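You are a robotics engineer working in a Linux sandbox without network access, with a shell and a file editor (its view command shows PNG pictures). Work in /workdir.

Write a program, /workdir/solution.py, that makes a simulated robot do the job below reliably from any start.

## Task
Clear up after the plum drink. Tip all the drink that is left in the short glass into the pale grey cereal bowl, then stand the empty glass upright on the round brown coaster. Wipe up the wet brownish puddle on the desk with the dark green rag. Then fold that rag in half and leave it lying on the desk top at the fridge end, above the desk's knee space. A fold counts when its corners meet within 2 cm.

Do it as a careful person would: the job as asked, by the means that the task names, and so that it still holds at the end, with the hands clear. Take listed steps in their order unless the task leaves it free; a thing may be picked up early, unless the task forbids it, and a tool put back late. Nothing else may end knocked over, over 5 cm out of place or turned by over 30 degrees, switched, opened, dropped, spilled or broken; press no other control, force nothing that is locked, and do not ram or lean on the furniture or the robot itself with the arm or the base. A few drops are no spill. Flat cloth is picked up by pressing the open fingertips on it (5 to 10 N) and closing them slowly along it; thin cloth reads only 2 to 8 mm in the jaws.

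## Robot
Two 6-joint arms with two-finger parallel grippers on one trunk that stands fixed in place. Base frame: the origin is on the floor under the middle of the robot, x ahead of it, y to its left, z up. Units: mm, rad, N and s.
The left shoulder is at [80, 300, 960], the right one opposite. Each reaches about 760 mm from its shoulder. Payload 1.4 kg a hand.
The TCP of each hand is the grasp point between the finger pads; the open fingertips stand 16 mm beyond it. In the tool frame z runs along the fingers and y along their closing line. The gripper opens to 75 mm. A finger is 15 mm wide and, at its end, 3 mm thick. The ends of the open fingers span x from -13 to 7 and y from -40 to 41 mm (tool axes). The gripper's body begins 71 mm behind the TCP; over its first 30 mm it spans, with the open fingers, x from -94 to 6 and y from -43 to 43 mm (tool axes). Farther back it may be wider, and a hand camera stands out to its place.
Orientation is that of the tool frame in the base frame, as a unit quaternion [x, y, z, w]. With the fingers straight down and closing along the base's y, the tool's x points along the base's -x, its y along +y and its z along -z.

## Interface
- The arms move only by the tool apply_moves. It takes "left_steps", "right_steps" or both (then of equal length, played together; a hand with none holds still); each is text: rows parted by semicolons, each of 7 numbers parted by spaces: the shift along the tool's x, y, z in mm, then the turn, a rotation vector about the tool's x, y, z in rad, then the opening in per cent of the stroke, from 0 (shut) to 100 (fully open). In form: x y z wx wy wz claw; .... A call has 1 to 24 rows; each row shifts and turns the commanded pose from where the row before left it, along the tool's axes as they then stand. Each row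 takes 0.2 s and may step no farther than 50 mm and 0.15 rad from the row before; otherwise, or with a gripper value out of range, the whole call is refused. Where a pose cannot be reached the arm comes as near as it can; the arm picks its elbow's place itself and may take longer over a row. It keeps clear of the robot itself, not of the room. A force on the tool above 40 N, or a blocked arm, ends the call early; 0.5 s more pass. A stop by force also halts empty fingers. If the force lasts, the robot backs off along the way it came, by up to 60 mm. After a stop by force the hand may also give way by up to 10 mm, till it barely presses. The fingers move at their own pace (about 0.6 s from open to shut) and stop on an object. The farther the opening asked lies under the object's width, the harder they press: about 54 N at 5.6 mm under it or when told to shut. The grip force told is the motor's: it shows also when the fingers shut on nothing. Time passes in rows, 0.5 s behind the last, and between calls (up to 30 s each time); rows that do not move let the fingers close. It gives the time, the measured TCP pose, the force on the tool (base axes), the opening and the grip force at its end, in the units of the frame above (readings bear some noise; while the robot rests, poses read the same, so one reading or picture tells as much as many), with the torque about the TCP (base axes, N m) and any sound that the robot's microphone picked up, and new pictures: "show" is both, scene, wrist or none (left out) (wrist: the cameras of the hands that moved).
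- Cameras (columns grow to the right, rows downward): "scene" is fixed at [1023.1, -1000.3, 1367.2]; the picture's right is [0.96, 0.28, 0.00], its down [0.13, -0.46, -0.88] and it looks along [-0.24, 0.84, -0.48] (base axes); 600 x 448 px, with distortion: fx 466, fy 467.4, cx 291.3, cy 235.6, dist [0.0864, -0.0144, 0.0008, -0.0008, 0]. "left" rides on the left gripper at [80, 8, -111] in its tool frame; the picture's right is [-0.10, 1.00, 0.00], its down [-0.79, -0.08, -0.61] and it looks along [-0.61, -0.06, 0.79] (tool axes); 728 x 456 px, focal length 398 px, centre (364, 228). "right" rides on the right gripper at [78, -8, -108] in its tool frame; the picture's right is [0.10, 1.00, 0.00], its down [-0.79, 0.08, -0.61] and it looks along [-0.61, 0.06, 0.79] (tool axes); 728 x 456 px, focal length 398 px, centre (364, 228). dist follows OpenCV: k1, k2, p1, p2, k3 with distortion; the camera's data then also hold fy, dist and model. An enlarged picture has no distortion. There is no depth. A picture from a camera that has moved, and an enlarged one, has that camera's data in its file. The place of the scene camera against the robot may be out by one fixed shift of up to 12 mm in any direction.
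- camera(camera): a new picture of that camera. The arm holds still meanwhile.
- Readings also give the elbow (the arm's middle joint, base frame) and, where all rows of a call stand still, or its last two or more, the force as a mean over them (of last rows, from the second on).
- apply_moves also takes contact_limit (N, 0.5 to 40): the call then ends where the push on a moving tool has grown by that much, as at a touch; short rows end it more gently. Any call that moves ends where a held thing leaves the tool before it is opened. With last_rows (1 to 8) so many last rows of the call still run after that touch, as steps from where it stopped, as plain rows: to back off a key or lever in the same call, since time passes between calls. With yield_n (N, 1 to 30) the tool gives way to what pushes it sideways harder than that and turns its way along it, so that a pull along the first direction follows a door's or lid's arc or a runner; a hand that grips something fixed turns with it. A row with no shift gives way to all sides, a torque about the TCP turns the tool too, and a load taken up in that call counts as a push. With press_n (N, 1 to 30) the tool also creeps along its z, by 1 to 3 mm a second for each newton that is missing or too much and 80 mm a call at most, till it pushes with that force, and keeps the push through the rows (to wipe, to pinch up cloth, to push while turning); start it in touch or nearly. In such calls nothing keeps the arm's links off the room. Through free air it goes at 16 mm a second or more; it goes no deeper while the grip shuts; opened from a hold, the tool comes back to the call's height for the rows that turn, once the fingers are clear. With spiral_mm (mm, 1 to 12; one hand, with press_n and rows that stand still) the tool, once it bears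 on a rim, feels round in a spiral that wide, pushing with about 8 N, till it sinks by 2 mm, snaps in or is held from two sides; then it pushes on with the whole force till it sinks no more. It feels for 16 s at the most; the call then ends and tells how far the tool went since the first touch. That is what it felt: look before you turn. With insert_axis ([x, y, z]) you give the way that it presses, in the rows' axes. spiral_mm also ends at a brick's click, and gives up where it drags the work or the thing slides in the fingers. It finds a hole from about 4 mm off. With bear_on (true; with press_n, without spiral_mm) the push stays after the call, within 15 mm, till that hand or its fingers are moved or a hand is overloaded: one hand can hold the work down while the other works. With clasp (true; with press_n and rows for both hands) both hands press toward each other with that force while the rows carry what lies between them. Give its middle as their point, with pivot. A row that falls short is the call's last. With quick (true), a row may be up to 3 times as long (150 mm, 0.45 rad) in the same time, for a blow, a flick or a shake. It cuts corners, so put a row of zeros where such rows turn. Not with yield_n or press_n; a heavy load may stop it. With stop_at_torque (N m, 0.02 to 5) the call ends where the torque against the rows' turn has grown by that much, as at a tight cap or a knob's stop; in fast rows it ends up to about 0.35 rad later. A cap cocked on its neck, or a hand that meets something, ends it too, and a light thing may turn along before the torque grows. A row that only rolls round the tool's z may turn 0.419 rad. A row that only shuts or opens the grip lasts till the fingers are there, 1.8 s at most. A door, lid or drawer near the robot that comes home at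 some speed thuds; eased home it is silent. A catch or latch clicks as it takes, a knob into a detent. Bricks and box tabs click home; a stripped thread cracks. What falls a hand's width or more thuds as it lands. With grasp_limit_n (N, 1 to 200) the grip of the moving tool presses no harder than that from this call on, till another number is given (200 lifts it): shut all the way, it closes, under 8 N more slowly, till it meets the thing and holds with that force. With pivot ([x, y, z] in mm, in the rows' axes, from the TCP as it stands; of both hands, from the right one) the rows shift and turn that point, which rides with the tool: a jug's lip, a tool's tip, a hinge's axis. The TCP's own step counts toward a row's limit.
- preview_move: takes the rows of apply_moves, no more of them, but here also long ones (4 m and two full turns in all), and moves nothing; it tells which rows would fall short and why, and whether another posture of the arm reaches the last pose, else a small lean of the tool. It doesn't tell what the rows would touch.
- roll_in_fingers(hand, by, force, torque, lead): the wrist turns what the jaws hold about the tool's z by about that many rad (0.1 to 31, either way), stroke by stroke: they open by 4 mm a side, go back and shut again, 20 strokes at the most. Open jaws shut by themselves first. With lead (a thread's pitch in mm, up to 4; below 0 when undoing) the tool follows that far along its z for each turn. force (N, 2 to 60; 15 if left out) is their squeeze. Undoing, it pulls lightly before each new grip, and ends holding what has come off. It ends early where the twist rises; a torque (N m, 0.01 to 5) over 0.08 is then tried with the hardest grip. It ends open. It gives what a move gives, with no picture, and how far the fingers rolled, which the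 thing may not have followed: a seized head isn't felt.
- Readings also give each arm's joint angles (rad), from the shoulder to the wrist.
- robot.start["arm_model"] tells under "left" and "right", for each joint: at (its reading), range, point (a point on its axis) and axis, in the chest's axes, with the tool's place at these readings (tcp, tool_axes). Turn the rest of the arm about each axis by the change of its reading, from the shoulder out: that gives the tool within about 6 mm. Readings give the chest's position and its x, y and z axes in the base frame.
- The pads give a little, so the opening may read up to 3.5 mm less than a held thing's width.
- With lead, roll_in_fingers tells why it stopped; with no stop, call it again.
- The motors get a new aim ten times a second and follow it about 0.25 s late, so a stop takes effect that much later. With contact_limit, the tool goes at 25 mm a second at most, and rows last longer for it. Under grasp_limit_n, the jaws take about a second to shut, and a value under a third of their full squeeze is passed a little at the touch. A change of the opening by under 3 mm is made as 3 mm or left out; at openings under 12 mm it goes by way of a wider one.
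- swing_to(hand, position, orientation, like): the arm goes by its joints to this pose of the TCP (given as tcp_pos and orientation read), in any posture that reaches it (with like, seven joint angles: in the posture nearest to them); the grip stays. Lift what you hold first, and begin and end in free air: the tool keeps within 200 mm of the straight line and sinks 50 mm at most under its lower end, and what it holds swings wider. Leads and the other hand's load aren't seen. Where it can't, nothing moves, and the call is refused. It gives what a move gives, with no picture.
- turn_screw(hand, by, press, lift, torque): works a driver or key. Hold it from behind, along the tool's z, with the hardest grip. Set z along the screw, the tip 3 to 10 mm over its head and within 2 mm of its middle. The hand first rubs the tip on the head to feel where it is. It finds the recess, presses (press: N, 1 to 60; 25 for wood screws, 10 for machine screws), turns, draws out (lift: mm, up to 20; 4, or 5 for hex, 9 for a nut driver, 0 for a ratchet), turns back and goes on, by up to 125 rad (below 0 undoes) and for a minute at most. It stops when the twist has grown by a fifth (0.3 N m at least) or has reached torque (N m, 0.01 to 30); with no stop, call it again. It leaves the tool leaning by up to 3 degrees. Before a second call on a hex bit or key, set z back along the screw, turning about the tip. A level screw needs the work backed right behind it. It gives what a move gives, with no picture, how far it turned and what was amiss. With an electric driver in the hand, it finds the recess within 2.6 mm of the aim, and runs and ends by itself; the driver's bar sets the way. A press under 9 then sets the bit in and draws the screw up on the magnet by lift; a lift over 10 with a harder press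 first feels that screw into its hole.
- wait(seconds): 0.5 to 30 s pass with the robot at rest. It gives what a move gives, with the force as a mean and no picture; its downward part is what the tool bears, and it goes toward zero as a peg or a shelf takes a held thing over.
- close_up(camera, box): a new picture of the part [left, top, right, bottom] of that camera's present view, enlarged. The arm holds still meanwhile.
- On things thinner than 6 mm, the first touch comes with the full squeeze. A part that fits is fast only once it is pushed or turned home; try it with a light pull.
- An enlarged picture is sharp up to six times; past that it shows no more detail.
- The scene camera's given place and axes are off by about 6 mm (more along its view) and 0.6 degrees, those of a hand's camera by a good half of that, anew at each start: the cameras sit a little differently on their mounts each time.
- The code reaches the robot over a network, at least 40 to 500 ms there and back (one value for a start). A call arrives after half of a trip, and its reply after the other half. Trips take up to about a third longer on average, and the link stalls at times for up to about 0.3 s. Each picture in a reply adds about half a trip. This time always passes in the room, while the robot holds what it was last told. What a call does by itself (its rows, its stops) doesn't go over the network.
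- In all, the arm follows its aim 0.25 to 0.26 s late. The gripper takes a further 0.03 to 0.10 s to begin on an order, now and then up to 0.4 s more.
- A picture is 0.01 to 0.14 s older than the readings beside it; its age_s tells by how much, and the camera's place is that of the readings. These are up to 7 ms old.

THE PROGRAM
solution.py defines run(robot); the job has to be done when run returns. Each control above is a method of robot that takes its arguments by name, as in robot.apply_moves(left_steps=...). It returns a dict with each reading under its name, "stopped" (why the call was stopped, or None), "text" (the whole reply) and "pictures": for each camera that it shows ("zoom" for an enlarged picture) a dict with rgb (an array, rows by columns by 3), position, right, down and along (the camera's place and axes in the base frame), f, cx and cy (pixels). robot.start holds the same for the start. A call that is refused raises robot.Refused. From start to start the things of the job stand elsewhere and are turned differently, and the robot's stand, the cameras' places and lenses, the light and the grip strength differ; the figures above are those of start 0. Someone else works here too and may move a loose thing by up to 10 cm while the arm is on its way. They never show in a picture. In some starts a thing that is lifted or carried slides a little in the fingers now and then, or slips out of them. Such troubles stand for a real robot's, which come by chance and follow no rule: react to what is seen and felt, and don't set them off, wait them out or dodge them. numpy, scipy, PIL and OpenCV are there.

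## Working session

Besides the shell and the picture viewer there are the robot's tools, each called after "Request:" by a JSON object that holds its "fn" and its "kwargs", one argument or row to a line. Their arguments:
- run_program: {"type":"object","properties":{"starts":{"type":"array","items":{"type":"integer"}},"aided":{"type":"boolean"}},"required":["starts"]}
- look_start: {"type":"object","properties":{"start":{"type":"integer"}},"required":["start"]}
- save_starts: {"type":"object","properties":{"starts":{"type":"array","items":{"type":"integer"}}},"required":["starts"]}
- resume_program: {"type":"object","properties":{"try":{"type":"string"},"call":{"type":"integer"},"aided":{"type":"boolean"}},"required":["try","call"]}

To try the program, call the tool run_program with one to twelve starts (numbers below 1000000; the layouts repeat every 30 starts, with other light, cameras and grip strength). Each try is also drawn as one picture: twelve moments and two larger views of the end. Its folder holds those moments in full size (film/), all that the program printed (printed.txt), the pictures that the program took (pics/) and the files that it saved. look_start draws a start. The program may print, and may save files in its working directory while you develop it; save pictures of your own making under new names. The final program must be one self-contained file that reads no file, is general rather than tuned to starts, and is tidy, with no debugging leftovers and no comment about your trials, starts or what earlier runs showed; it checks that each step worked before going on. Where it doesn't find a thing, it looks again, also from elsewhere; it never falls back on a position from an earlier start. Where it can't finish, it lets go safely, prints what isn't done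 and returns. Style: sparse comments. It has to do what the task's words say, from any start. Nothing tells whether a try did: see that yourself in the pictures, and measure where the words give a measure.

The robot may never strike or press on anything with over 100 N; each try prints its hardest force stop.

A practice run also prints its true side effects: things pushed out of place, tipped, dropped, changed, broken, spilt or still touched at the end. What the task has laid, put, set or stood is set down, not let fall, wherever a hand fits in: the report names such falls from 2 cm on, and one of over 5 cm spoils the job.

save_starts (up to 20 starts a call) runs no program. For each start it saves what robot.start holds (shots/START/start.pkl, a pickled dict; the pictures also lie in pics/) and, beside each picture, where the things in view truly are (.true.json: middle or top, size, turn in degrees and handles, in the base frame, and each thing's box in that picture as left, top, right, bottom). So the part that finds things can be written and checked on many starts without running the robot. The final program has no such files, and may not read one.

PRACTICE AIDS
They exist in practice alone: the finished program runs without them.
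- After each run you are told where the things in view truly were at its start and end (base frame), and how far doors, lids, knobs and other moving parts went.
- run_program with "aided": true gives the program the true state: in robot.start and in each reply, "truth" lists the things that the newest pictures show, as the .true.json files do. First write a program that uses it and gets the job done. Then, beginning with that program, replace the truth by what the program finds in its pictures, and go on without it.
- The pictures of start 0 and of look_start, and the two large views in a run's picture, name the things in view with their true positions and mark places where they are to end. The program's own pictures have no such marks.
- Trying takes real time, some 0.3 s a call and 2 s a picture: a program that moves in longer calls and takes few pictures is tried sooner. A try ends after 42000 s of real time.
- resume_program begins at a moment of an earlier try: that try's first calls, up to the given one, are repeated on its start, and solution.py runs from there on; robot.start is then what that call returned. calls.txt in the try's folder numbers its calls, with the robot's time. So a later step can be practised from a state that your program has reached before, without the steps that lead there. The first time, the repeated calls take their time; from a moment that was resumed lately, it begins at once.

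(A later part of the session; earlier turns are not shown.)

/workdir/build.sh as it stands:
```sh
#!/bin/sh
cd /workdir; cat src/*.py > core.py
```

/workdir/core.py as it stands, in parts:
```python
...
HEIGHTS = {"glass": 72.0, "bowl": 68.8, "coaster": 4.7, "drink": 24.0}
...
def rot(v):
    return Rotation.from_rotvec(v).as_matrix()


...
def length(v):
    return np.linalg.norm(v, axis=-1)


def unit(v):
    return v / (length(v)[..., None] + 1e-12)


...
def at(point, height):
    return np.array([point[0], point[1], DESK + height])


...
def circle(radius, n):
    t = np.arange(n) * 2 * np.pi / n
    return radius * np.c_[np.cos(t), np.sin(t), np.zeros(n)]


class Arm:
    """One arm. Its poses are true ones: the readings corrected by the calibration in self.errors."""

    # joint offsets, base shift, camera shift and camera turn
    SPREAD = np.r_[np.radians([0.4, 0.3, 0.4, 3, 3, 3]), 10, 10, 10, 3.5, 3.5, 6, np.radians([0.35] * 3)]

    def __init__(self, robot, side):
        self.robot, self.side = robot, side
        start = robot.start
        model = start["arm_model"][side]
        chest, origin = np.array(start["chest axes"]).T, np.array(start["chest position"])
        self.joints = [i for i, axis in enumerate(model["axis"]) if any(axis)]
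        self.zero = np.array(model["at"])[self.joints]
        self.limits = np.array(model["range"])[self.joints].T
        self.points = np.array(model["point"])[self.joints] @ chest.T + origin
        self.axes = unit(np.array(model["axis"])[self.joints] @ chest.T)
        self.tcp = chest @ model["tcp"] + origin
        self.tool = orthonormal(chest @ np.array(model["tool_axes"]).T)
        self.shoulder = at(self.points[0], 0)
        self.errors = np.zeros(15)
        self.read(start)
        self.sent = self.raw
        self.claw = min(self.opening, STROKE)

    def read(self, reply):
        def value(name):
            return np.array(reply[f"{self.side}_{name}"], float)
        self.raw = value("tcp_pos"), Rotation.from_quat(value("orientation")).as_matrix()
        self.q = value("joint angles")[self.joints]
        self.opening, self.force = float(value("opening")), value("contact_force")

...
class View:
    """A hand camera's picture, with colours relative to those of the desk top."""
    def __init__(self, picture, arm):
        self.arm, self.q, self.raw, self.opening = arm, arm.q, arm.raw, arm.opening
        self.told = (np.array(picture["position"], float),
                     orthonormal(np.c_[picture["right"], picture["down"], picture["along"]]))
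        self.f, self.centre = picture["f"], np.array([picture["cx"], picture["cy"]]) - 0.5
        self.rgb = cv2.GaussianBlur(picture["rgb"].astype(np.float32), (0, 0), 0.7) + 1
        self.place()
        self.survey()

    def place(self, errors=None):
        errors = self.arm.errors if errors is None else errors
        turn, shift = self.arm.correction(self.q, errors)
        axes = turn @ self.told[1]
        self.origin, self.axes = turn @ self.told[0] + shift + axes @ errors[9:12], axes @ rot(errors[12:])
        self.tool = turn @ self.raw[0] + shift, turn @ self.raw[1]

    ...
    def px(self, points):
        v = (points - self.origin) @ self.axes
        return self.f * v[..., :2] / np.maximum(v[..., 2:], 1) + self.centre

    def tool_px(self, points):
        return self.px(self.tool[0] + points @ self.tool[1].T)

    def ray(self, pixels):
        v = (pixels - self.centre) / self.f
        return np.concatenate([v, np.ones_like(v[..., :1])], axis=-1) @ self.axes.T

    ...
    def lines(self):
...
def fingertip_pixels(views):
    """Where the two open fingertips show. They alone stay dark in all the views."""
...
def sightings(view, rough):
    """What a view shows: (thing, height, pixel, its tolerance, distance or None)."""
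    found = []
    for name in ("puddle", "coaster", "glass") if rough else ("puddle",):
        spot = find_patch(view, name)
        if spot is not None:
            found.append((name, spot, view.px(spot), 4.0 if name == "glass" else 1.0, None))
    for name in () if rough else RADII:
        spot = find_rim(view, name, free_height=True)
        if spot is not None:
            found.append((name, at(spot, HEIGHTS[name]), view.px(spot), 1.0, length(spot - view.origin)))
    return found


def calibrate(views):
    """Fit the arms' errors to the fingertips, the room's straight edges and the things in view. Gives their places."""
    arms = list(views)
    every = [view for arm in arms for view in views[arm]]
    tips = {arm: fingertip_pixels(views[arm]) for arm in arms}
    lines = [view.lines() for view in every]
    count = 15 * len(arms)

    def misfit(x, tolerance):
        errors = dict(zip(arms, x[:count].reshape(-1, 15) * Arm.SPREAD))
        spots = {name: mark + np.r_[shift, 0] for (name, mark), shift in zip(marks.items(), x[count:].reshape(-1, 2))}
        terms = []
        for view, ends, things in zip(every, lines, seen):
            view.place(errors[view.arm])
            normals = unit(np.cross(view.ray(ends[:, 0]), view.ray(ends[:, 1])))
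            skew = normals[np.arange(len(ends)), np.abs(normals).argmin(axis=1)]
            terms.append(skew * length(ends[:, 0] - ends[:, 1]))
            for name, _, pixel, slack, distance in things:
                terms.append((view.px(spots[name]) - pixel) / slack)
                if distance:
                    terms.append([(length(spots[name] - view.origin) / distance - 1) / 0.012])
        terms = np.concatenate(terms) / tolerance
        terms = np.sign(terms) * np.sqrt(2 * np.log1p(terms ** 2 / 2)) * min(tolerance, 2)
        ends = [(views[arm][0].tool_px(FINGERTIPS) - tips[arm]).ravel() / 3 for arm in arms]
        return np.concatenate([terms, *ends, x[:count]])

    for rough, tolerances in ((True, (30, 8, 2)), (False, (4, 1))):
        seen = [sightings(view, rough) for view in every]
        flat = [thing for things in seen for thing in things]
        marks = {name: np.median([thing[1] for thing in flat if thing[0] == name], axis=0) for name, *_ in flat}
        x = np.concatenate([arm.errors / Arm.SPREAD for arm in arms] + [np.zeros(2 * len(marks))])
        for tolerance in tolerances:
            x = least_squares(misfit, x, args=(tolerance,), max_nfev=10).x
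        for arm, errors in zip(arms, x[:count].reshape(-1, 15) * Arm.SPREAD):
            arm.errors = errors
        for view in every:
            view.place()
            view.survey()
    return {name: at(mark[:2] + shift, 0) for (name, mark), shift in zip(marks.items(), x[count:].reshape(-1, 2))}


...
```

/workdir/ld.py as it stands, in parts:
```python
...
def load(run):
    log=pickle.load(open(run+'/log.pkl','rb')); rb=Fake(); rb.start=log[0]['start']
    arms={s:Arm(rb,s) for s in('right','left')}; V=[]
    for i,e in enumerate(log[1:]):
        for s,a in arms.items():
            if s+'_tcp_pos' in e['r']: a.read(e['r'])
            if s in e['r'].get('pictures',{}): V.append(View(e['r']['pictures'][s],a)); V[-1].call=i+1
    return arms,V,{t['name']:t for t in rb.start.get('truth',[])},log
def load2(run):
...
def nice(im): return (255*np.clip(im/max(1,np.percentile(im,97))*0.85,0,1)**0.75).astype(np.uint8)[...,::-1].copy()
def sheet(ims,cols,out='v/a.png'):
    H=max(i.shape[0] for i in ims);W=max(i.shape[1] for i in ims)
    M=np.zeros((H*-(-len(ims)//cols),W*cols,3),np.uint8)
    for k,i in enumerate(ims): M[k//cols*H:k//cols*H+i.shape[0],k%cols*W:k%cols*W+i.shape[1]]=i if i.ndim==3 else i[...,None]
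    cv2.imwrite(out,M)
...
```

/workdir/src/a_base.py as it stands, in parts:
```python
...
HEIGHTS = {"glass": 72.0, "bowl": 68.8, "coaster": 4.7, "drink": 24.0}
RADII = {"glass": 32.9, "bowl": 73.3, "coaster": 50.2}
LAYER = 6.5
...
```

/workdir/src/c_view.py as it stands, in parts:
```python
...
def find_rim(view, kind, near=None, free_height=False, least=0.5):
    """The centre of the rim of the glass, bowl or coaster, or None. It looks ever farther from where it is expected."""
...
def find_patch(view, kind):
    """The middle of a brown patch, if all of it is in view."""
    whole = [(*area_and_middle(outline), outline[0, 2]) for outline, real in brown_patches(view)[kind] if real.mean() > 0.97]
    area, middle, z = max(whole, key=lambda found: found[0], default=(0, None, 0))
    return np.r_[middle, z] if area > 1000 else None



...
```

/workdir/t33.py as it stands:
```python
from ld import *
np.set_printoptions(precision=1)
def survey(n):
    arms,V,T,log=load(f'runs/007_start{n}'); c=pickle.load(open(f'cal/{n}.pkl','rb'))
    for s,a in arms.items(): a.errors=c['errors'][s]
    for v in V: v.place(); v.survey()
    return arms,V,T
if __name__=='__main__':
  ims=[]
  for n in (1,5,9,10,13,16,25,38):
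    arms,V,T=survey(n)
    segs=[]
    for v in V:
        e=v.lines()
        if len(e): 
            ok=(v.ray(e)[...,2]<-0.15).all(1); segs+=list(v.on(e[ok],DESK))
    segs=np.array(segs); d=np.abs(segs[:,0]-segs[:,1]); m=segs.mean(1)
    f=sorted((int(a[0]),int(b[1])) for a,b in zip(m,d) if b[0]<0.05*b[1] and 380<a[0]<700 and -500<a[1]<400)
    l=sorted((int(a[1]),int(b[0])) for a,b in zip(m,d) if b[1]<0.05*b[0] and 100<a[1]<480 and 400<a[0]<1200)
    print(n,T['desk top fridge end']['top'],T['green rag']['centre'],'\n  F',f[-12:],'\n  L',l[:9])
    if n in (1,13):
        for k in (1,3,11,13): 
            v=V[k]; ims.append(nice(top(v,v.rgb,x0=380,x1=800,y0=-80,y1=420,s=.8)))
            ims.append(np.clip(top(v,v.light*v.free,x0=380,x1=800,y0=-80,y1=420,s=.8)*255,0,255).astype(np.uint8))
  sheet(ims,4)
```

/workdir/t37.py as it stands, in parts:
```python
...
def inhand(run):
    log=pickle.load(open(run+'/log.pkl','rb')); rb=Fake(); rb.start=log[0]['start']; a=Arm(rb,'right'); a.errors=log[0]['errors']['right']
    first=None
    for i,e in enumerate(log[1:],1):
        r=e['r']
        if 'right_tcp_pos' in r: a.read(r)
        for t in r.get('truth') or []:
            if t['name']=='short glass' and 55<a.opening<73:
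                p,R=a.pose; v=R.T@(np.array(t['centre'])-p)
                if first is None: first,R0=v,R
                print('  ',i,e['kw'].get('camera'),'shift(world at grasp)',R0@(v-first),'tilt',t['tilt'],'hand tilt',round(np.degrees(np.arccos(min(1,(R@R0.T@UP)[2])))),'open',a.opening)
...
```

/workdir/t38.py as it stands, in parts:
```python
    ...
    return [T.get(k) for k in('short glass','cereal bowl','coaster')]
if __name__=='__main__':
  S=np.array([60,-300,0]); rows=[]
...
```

```bash
cd /workdir; cat > t41.py <<'E'
from t33 import *
ims=[]
for n,cs in((10,(37,39,43,47)),(7,(33,52)),(2,(33,)),(0,(33,))):
    arms,V,log=load2(f'runs/019_start{n}')
    for v in V:
        if v.call in cs:
            B=np.array(v.T['cereal bowl']['centre']); c=find_rim(v,'bowl',B,least=0); s=v.score; c2=find_rim(v,'bowl',B,True,least=0)
            print(n,v.call,v.origin,c-B,round(s,2),c2-B,round(v.score,2),v.T['cereal bowl']['yaw'])
            u,w=v.px(c).astype(int); im=cv2.resize(nice(v.rgb)[w-60:w+60,max(0,u-110):u+110],None,fx=2,fy=2,interpolation=cv2.INTER_CUBIC)
            for p in v.px(c+circle(73.3,36)): cv2.circle(im,tuple(np.int32((p-[max(0,u-110),w-60]+.5)*2)),1,(0,0,255),-1)
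            ims.append(im[::-1,::-1])
    print(np.degrees(log[0]['errors']['left'][:6]),log[0]['errors']['left'][6:12])
sheet(ims,4)
E
python3 t41.py && echo ok
```

```text
10 37 [ 339.1   91.8 1066.4] [  4.2 -12.3  34.8] 0.43 [-14.5  -2.   47.1] 0.66 -177.0
10 39 [ 311.8  281.  1092.5] [-5.5 -8.6 34.8] 0.72 [-12.3   2.8  40.5] 0.75 -177.0
10 43 [ 350.6  128.3 1038.4] [  5.8 -12.2  34.8] 0.54 [-4.5 -5.4 40.5] 0.55 -177.0Traceback (most recent call last):
  File "/workdir/t41.py", line 9, in <module>
    u,w=v.px(c).astype(int); im=cv2.resize(nice(v.rgb)[w-60:w+60,max(0,u-110):u+110],None,fx=2,fy=2,interpolation=cv2.INTER_CUBIC)
                                ~~~~~~~~~~^^^^^^^^^^^^^^^^^^^^^^^^^^^^^^^^^^^^^^^^^^^^^^^^^^^^^^^^^^^^^^^^^^^^^^^^^^^^^^^^^^^^^^^^
cv2.error: OpenCV(4.12.0) /io/opencv/modules/imgproc/src/resize.cpp:4208: error: (-215:Assertion failed) !ssize.empty() in function 'resize'
```

View /workdir/v/a.png

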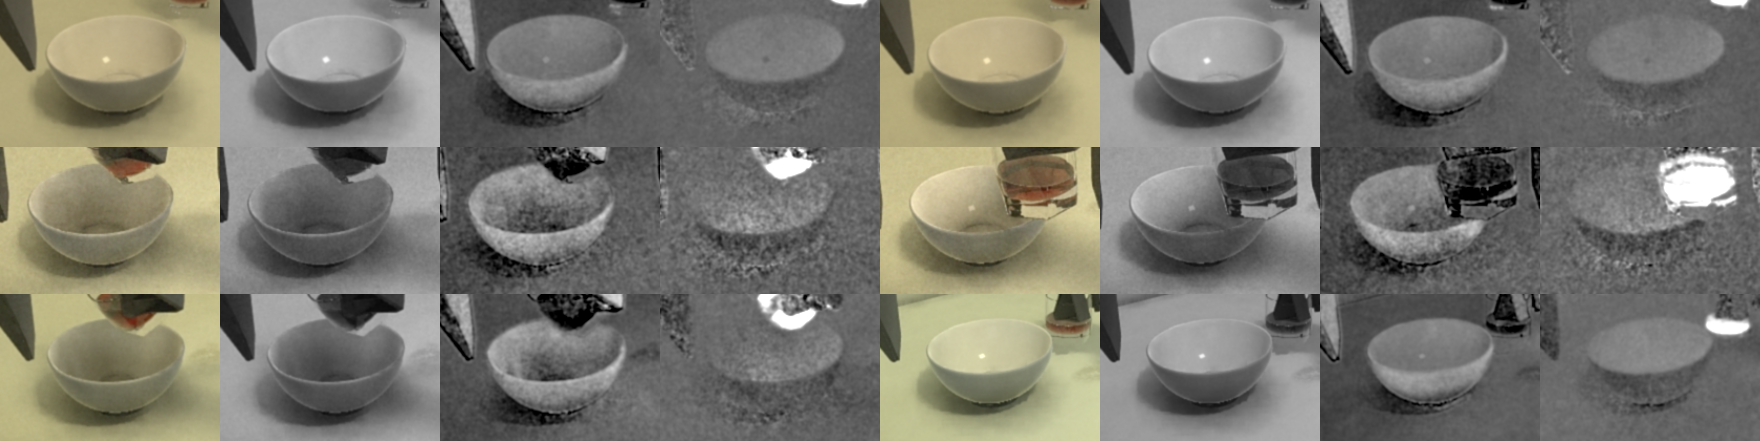

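```bash
cd /workdir; rm -f v/a.png; sed -i 's/u,w=v.px(c).astype(int);/u,w=v.px(c).astype(int); w=max(w,60);/' t41.py; python3 t41.py && echo ok
```

```text
10 37 [ 339.1   91.8 1066.4] [  4.2 -12.3  34.8] 0.43 [-14.5  -2.   47.1] 0.66 -177.0
10 39 [ 311.8  281.  1092.5] [-5.5 -8.6 34.8] 0.72 [-12.3   2.8  40.5] 0.75 -177.0
10 43 [ 350.6  128.3 1038.4] [  5.8 -12.2  34.8] 0.54 [-4.5 -5.4 40.5] 0.55 -177.0
10 47 [ 329.    82.7 1064.4] [  5.  -10.   34.8] 0.56 [-20.    2.2  50.5] 0.83 -177.0
[-0.2 -0.1 -0.1 -0.9 -4.2 -1.1] [-9.2  7.7  3.2  3.9  0.1 -6.6]
7 33 [ 374.   108.7 1066.8] [-9.  -6.6 34.8] 0.73 [-11.9  -3.6  37.5] 0.78 -87.0
7 52 [ 280.1  -14.7 1045.9] [-6.  -4.5 34.8] 0.35 [-14.5  -0.8  39. ] 0.35 -86.0
[ 0.5  0.  -0.1  1.3 -0.2 -4.9] [-1.2 -3.   0.2  3.8 -1.5 -8.5]
2 33 [ 395.3  149.  1064.1] [ 7.2  3.4 34.8] 0.77 [ 3.9  5.1 37.1] 0.8 -43.0
[-0.1 -0.   0.  -1.9  1.6 -3.7] [-0.5 -4.1  1.6  0.8  1.6  1.9]
0 33 [ 376.6  133.5 1062.6] [ 4.3 -6.8 34.8] 0.76 [ 1.  -4.5 37. ] 0.77 -41.0
[ 0.1  0.2 -0.  -3.6  0.   2.9] [-5.1 -1.  -1.1 -0.4 -1.3 -4.9]
ok
```

View /workdir/v/a.png

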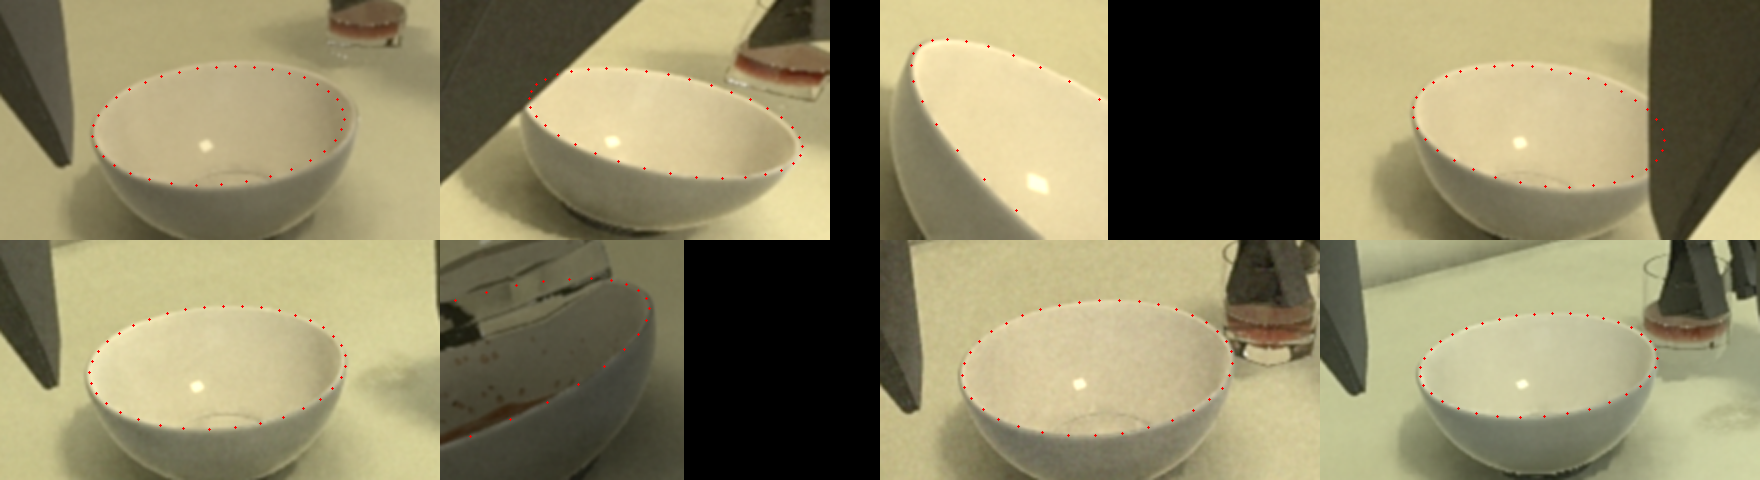

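```bash
cd /workdir; python3 - <<'E'
import pickle,numpy as np
for n in range(30):
    s=pickle.load(open(f'shots/{n}/start.pkl','rb'))
    o=[]
    for k in('left','right'):
        p=s['pictures'][k]; o.append((p['rgb'].shape[:2],p['f'],p['cx'],p['cy'],[x for x in p if x not in('rgb','position','right','down','along','f','cx','cy','age_s')]))
    print(n,o[0],o[1][1:])
E
cat > t42.py <<'E'
from t33 import *
for n in (10,):
    arms,V,log=load2(f'runs/019_start{n}')
    for k,v in enumerate(V[:14]):
        o=[]
        for kind,name in(('bowl','cereal bowl'),('glass','short glass'),('coaster','coaster')):
            c=find_rim(v,kind,None,True)
            if c is not None: o.append(f"{kind} {(c-at(v.T[name]['centre'],HEIGHTS[kind])).round()} {v.score:.2f}")
        p=find_patch(v,'puddle'); print(v.arm.side[0],*o,None if p is None else p[:2].round())
E
python3 t42.py
```

```text
0 ((456, 728), 398.5, 364.0, 228.0, []) (398.5, 364.0, 228.0, [])
1 ((456, 728), 398.5, 364.0, 228.0, []) (398.5, 364.0, 228.0, [])
2 ((456, 728), 398.5, 364.0, 228.0, []) (398.5, 364.0, 228.0, [])
3 ((456, 728), 398.5, 364.0, 228.0, []) (398.5, 364.0, 228.0, [])
4 ((456, 728), 398.5, 364.0, 228.0, []) (398.5, 364.0, 228.0, [])
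5 ((456, 728), 398.5, 364.0, 228.0, []) (398.5, 364.0, 228.0, [])
6 ((456, 728), 398.5, 364.0, 228.0, []) (398.5, 364.0, 228.0, [])
7 ((456, 728), 398.5, 364.0, 228.0, []) (398.5, 364.0, 228.0, [])
8 ((456, 728), 398.5, 364.0, 228.0, []) (398.5, 364.0, 228.0, [])
9 ((456, 728), 398.5, 364.0, 228.0, []) (398.5, 364.0, 228.0, [])
10 ((456, 728), 398.5, 364.0, 228.0, []) (398.5, 364.0, 228.0, [])
11 ((456, 728), 398.5, 364.0, 228.0, []) (398.5, 364.0, 228.0, [])
12 ((456, 728), 398.5, 364.0, 228.0, []) (398.5, 364.0, 228.0, [])
13 ((456, 728), 398.5, 364.0, 228.0, []) (398.5, 364.0, 228.0, [])
14 ((456, 728), 398.5, 364.0, 228.0, []) (398.5, 364.0, 228.0, [])
15 ((456, 728), 398.5, 364.0, 228.0, []) (398.5, 364.0, 228.0, [])
16 ((456, 728), 398.5, 364.0, 228.0, []) (398.5, 364.0, 228.0, [])
17 ((456, 728), 398.5, 364.0, 228.0, []) (398.5, 364.0, 228.0, [])
18 ((456, 728), 398.5, 364.0, 228.0, []) (398.5, 364.0, 228.0, [])
19 ((456, 728), 398.5, 364.0, 228.0, []) (398.5, 364.0, 228.0, [])
20 ((456, 728), 398.5, 364.0, 228.0, []) (398.5, 364.0, 228.0, [])
21 ((456, 728), 398.5, 364.0, 228.0, []) (398.5, 364.0, 228.0, [])
22 ((456, 728), 398.5, 364.0, 228.0, []) (398.5, 364.0, 228.0, [])
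23 ((456, 728), 398.5, 364.0, 228.0, []) (398.5, 364.0, 228.0, [])
24 ((456, 728), 398.5, 364.0, 228.0, []) (398.5, 364.0, 228.0, [])
25 ((456, 728), 398.5, 364.0, 228.0, []) (398.5, 364.0, 228.0, [])
26 ((456, 728), 398.5, 364.0, 228.0, []) (398.5, 364.0, 228.0, [])
27 ((456, 728), 398.5, 364.0, 228.0, []) (398.5, 364.0, 228.0, [])
28 ((456, 728), 398.5, 364.0, 228.0, []) (398.5, 364.0, 228.0, [])
29 ((456, 728), 398.5, 364.0, 228.0, []) (398.5, 364.0, 228.0, [])
r bowl [ -9. -12.   1.] 0.68 glass [ -9. -11.   1.] 0.58 coaster [ -9. -10.   2.] 0.69 None
l bowl [-13.  -4.   3.] 0.75 [542. -37.]
r bowl [ -7. -13.   1.] 0.76 glass [ -7. -13.  -1.] 0.77 coaster [ -8. -11.   0.] 0.58 None
l bowl [-12.  -5.   8.] 0.69 None
r bowl [ -8. -11.   1.] 0.82 glass [ -7. -10.   0.] 0.58 None
l bowl [-18.  -2.  13.] 0.80 coaster [-18.   4.  13.] 0.70 [545. -38.]
r bowl [ -3. -12.  -2.] 0.57 glass [ -9. -12.   0.] 0.67 coaster [ -8. -11.  -0.] 0.56 None
l coaster [-15.  14.  12.] 0.55 None
r bowl [ -9. -10.   2.] 0.80 [544. -38.]
l bowl [-17.   2.  13.] 0.73 coaster [-11.  -9.   6.] 0.57 [544. -40.]
r bowl [ -6. -10.   1.] 0.72 None
l bowl [-6. -3.  3.] 0.58 coaster [-11.   6.   9.] 0.71 [545. -36.]
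r bowl [ -8. -10.   2.] 0.77 [545. -38.]
l bowl [-8.  6.  6.] 0.51 [544. -37.]
```

```bash
cd /workdir; cat > t43.py <<'E'
import re,sys
src=open('core.py').read()
src=src.replace("np.radians([0.35] * 3)]","np.radians([0.35] * 3), 0.03]").replace("np.zeros(15)","np.zeros(16)").replace("15 * len(arms)","16 * len(arms)").replace("reshape(-1, 15)","reshape(-1, 16)")
src=src.replace("self.f, self.centre = picture","self.f0, self.centre = picture").replace("axes @ rot(errors[12:])","axes @ rot(errors[12:15])\n        self.f = self.f0 * (1 + errors[15])")
src=src.replace("(length(spots[name] - view.origin) / distance - 1)","(length(spots[name] - view.origin) / view.f / distance - 1)").replace("1.0, length(spot - view.origin)))","1.0, length(spot - view.origin) / view.f))")
src=src.replace("x = least_squares(misfit, x, args=(tolerance,), max_nfev=10).x","res = least_squares(misfit, x, args=(tolerance,), max_nfev=10); x = res.x; globals()['COST']=(res.cost,len(res.fun))")
open('core_f.py','w').write(src)
import core_f, pickle, numpy as np, time
np.set_printoptions(precision=1,suppress=True,linewidth=200)
class Fake: pass
def cal(run,m):
    log=pickle.load(open(run+'/log.pkl','rb')); rb=Fake(); rb.start=log[0]['start']
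    arms={s:m.Arm(rb,s) for s in('right','left')}; V={a:[] for a in arms.values()}
    for e in log[1:23]:
        for s,a in arms.items():
            if s+'_tcp_pos' in e['r']: a.read(e['r'])
            if s in e['r'].get('pictures',{}): V[a].append(m.View(e['r']['pictures'][s],a))
    m.calibrate(V); return arms,V,log
if __name__=='__main__':
  for run in sys.argv[1:]:
    arms,V,log=cal('runs/'+run,core_f)
    print(run,np.array(core_f.COST))
    for s,a in arms.items(): print('  ',s,np.degrees(a.errors[:6]),a.errors[6:12],np.degrees(a.errors[12:15]),'f%',round(100*a.errors[15],1))
E
python3 t43.py 019_start10 019_start0 019_start7 007_start10 007_start25 007_start13
```

```text
019_start10 [602.9 290. ]
   right [ 0.  -0.1  0.2  3.7  1.9  4.5] [ 15.6 -11.5  -1.7   1.6  -2.7   1.1] [-0.3 -0.2 -0.1] f% 0.5
   left [-0.3 -0.2 -0.1 -2.1 -4.3 -1.6] [-15.6  11.5   3.3   3.1   0.9  -9. ] [0.4 0.3 0.2] f% 0.8
019_start0 [603.1 336. ]
   right [ 0.1 -0.1  0.1 -0.7  1.5 -2.1] [  5.6   1.9  -1.7  -0.7   3.6 -12.3] [-0.2 -0.3 -0.2] f% -1.0
   left [ 0.2  0.2 -0.  -3.6  0.2  3. ] [-5.6 -1.9 -0.8 -0.3 -1.4 -4.9] [-0.2  0.1  0. ] f% 0.2
019_start7 [579.1 312. ]
   right [ 0.8  0.1  0.1  2.2  4.3 -2. ] [ 1.3  4.1 -0.  -1.2  2.6 -1.6] [-0.1  0.2  0.1] f% -1.5
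   left [ 0.5  0.  -0.1  1.2 -0.2 -5. ] [-1.3 -4.1 -0.1  3.8 -1.4 -8.4] [ 0.1 -0.1 -0. ] f% -0.0
007_start10 [602.7 301. ]
   right [ 0.1 -0.1  0.2  3.7  1.9  4.4] [ 8.3 -6.9 -3.3  1.5 -2.3  0.6] [-0.3 -0.1 -0.1] f% 0.7
   left [-0.3 -0.1 -0.1 -0.7 -4.2 -1.2] [-8.3  6.9  2.4  3.7 -0.7 -7.8] [-0.  -0.  -0.1] f% 0.1
007_start25 [547.9 280. ]
   right [ 0.3 -0.2 -0.1 -1.4  1.4  0.2] [-2.2 -4.4 -0.6  1.6 -0.1 -9.4] [-0.  -0.1 -0.2] f% 1.3
   left [ 0.2 -0.  -0.1  1.7 -0.5 -2.6] [ 2.2  4.4  2.9 -1.   0.2  1.5] [0.2 0.1 0.2] f% 1.0
007_start13 [605.1 342. ]
   right [ 0.2 -0.4 -0.   2.3  0.   2.3] [-4.8 -2.3 -4.5 -0.3 -2.1  0.8] [-0.1 -0.1 -0. ] f% 1.1
   left [-0.3  0.1  0.2  5.4 -0.8 -1.8] [ 4.8  2.3 -0.8  2.8 -2.8 -1.9] [ 0.  -0.2 -0.1] f% 0.2
```

```bash
cd /workdir; cat > t44.py <<'E'
from t43 import *
import core, json
def report(arms,V,log,m):
    T={t['name']:t for e in log[1:23] for t in e['r'].get('truth') or []}
    for a,vs in V.items():
        E=[]
        for v in vs:
            for kind,name in(('bowl','cereal bowl'),('glass','short glass'),('coaster','coaster')):
                c=m.find_rim(v,kind,None,True)
                if c is not None: E.append(c-m.at(T[name]['centre'],m.HEIGHTS[kind]))
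        print('  ',a.side,np.degrees(a.errors[:6]),a.errors[6:12],'seen-true',np.median(E,0),'spread',np.std(E,0),len(E))
if __name__=='__main__':
  src=open('core.py').read()
  for tag,rep in (('plain',{}),('nfev40',{'max_nfev=10':'max_nfev=40'}),('tol',{'(False, (4, 1))':'(False, (16, 4, 1))'}),('twice',{'(False, (4, 1)))':'(False, (4, 1)), (False, (4, 1)))'})):
    s=src
    for k,v in rep.items(): assert k in s; s=s.replace(k,v)
    import types; m=types.ModuleType('m'); exec(s,m.__dict__)
    t=time.time(); r=cal('runs/019_start10',m); print(tag,round(time.time()-t)); report(*r,m)
  arms,V,log=r; tips=m.fingertip_pixels(V[arms['left']]); print(tips,V[arms['left']][0].tool_px(m.FINGERTIPS))
  for v in V[arms['left']]:
    e=v.lines(); n=m.unit(np.cross(v.ray(e[:,0]),v.ray(e[:,1]))); sk=n[np.arange(len(e)),np.abs(n).argmin(1)]*m.length(e[:,0]-e[:,1]); print(np.round(sk,1),np.abs(n).argmin(1))
E
python3 t44.py
```

```text
plain 9
   right [-0.  -0.1  0.2  3.6  1.9  4.5] [ 6.8 -5.8 -2.6  1.4 -2.8  3.2] seen-true [-9.6 -9.6  0.7] spread [1.6 1.2 1.2] 14
   left [-0.2 -0.1 -0.1 -0.5 -4.2 -1.1] [-6.8  5.8  1.1  4.1 -0.4 -6. ] seen-true [-11.9  -0.    5.2] spread [3.7 5.9 3.3] 10
nfev40 13
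   right [-0.  -0.1  0.2  3.6  1.9  4.5] [ 5.7 -5.1 -2.4  1.4 -2.8  3. ] seen-true [-10.7  -9.1   0.8] spread [1.5 1.2 1.2] 14
   left [-0.1 -0.1  0.  -0.5 -4.1 -1. ] [-5.7  5.1  0.5  4.2 -0.  -7.8] seen-true [-11.4  -1.2   3.9] spread [3.4 6.6 3.7] 10
tol 10
   right [-0.  -0.1  0.2  3.7  1.9  4.5] [ 7.3 -6.2 -2.7  1.4 -2.8  3.2] seen-true [-9.2 -9.8  0.7] spread [1.1 1.2 1. ] 14
   left [-0.2 -0.1 -0.1 -0.6 -4.2 -1.1] [-7.3  6.2  1.3  4.1 -0.3 -6.1] seen-true [-12.1   0.6   5.6] spread [3.7 6.  3.4] 10
twice 14
   right [ 0.1 -0.1  0.2  3.7  1.9  4.5] [ 5.8 -4.7 -2.9  1.5 -2.8  2.8] seen-true [-11.3  -7.6   0.7] spread [1.5 1.1 1.1] 14
   left [-0.3 -0.   0.1 -0.4 -4.2 -1.1] [-5.8  4.7 -0.2  4.4 -0.6 -6.3] seen-true [-13.6  -0.5   4.5] spread [3.4 4.9 3.3] 10
[[248.1 187.9]
 [459.7 169.6]] [[249.9 187.5]
 [459.4 169.9]]
[  6.3 -23.8 -18.2 -22.4  29.1  16.4  28.1 -27.8  25.9  -2.    0.1] [1 0 1 0 1 0 0 0 0 2 1]
[-12.2   0.1 -23.2   0.1 -13.4  21.    0.4   0.2  -7.8  -0.5   0.8   0.2] [0 0 1 0 0 0 1 1 1 2 1 1]
[  5.6  13.8   2.7   0.7   0.4 -24.2  -0.1 -23.9   1.8  26.6 -25.3 -23.8 -38.3   0.1  27.5] [1 1 1 1 1 0 2 0 1 0 1 0 1 1 1]
[ -0.1   1.8 -17.9   0.8 -26.4 -17.7   0.3  17.6  -0.7  -0.1  13.2 -17.5 -23.2  -0.6  16.   -6.6] [1 0 1 0 0 0 1 1 1 1 0 1 1 1 0 0]
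[-13.4  13.2   1.1   7.9 -11.3  -1.5   1.    9.9 -12.4   7.1   0.7  26.1 -22.4  -8.   10.7  -4.6   2. ] [2 1 1 2 2 1 1 2 0 0 1 0 0 2 1 1 2]
[  5.5  -2.1  -0.   -0.6   0.5 -24.4  -8.7 -24.    1.2   0.2  -8.7  34.   -1.8   0.1  -1.8] [1 1 1 2 0 1 0 0 1 1 0 0 1 1 0]
[  0.8   0.3  -6.6 -11.6 -15.6 -13.8   6.5  14.5   5.    9.4  -7.2 -28.6 -32.7  -1.6  -0.  -21.1   6.9   7.6  -5.2] [1 1 2 1 1 2 2 2 1 1 0 0 2 2 1 1 0 1 1]
```

```bash
cd /workdir; sed -i 's/"bowl": 73.3/"bowl": 74.0/' src/a_base.py; ./build.sh; cat > t45.py <<'E'
from t44 import *
from ld import *
np.set_printoptions(precision=1)
# per view: solve the camera pose from the truth, and express it against the calibrated one
for run in sys.argv[1:]:
  arms,V,log=cal('runs/'+run,core)
  T={t['name']:t for e in log[1:23] for t in e['r'].get('truth') or []}; N={'bowl':'cereal bowl','glass':'short glass','coaster':'coaster'}
  off=np.median([c-at(T[N[k]]['centre'],HEIGHTS[k]) for v in V[arms['right']] for k in N for c in [find_rim(v,k,None,True)] if c is not None],0)*[1,1,0]
  pud=np.median([p for a in V for v in V[a] for p in [find_patch(v,'puddle')] if p is not None],0)
  print(run,off,pud-off)
  for v in V[arms['left']]:
    o=[]
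    for k in list(N)+['puddle']:
        c=find_rim(v,k,None,True) if k in N else find_patch(v,k)
        if c is None: continue
        t=at(T[N[k]]['centre'],HEIGHTS[k])+off if k in N else pud
        o.append(f'{k[:3]} px{v.px(c).round()} err{v.px(c)-v.px(t)} rng{100*(length(c-v.origin)/length(t-v.origin)-1):.1f}')
    print('  ',v.q.round(1),*o)
E
python3 t45.py 019_start10 019_start7
```

```text
019_start10 [-8.5 -9.4  0. ] [551.2 -27.  780. ]
   [ 0.1  0.2  1.4  1.2  1.6 -0. ] bow px[119. 258.] err[ 1.4 -1.6] rng-0.9 pud px[160. 145.] err[-0.3 -1.4] rng-0.3
   [0.3 0.3 1.5 0.7 1.6 0.7] bow px[60. 23.] err[1.7 2.9] rng0.2
   [0.6 0.6 1.  1.1 1.5 0.3] bow px[330. 253.] err[0.4 2.4] rng-1.6 coa px[128. 175.] err[-2.3  0.1] rng-2.7 pud px[402. 112.] err[-0.1  0.7] rng0.1
   [0.4 0.4 1.6 0.7 1.6 0.1] coa px[ 11. 237.] err[2.4 1. ] rng-3.7
   [ 0.6  0.5  1.3  0.9  1.6 -0.6] bow px[426. 208.] err[0.6 1.6] rng-2.1 coa px[272. 264.] err[-1.9  1.6] rng-2.3 pud px[349.  65.] err[-1.2  1. ] rng0.1
   [ 0.3  0.3  1.3  1.   1.5 -0.1] bow px[242. 205.] err[ 4.8 -0.4] rng0.5 coa px[ 57. 169.] err[1.9 0. ] rng-2.3 pud px[251.  77.] err[ 1.7 -0.3] rng-0.2
   [ 0.3  0.4  1.5  0.9  1.5 -1.1] bow px[416. 281.] err[ 3.3 -3.9] rng-0.6 pud px[323. 201.] err[ 0.  -1.4] rng-0.4
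019_start7 [-10.4  -6.1   0. ] [552.9 -28.1 780. ]
   [ 0.1  0.2  1.4  1.2  1.6 -0. ] gla px[ 33. 314.] err[ 1.2 -0.9] rng0.3 pud px[155. 181.] err[-1.5 -1.3] rng-0.2
   [0.3 0.3 1.6 0.7 1.6 0.7] bow px[109. 115.] err[1.9 1.8] rng0.6
   [0.6 0.6 1.  1.2 1.5 0.3] bow px[385. 278.] err[0.8 1.8] rng-0.2 coa px[125. 184.] err[-0.7  1.2] rng-2.4 pud px[387. 117.] err[-1.3  0.5] rng0.1
   [0.4 0.4 1.6 0.7 1.6 0.1] coa px[  3. 267.] err[4.5 1. ] rng-4.4
   [ 0.6  0.5  1.3  0.9  1.6 -0.6] bow px[486. 194.] err[ 1.8 -0. ] rng-0.5 gla px[385. 285.] err[1.3 0.3] rng-0.3 pud px[340.  90.] err[-0.8  0.8] rng0.1
   [ 0.3  0.3  1.3  1.   1.5 -0.1] bow px[292. 235.] err[ 3.1 -0.6] rng-1.1 gla px[169. 259.] err[2.1 0.4] rng5.3 coa px[ 50. 193.] err[2.4 0.6] rng-3.3 pud px[241. 105.] err[ 0.9 -0.2] rng-0.1
   [ 0.3  0.4  1.5  0.8  1.5 -1.1] pud px[336. 225.] err[ 0.1 -1.9] rng-0.5
```

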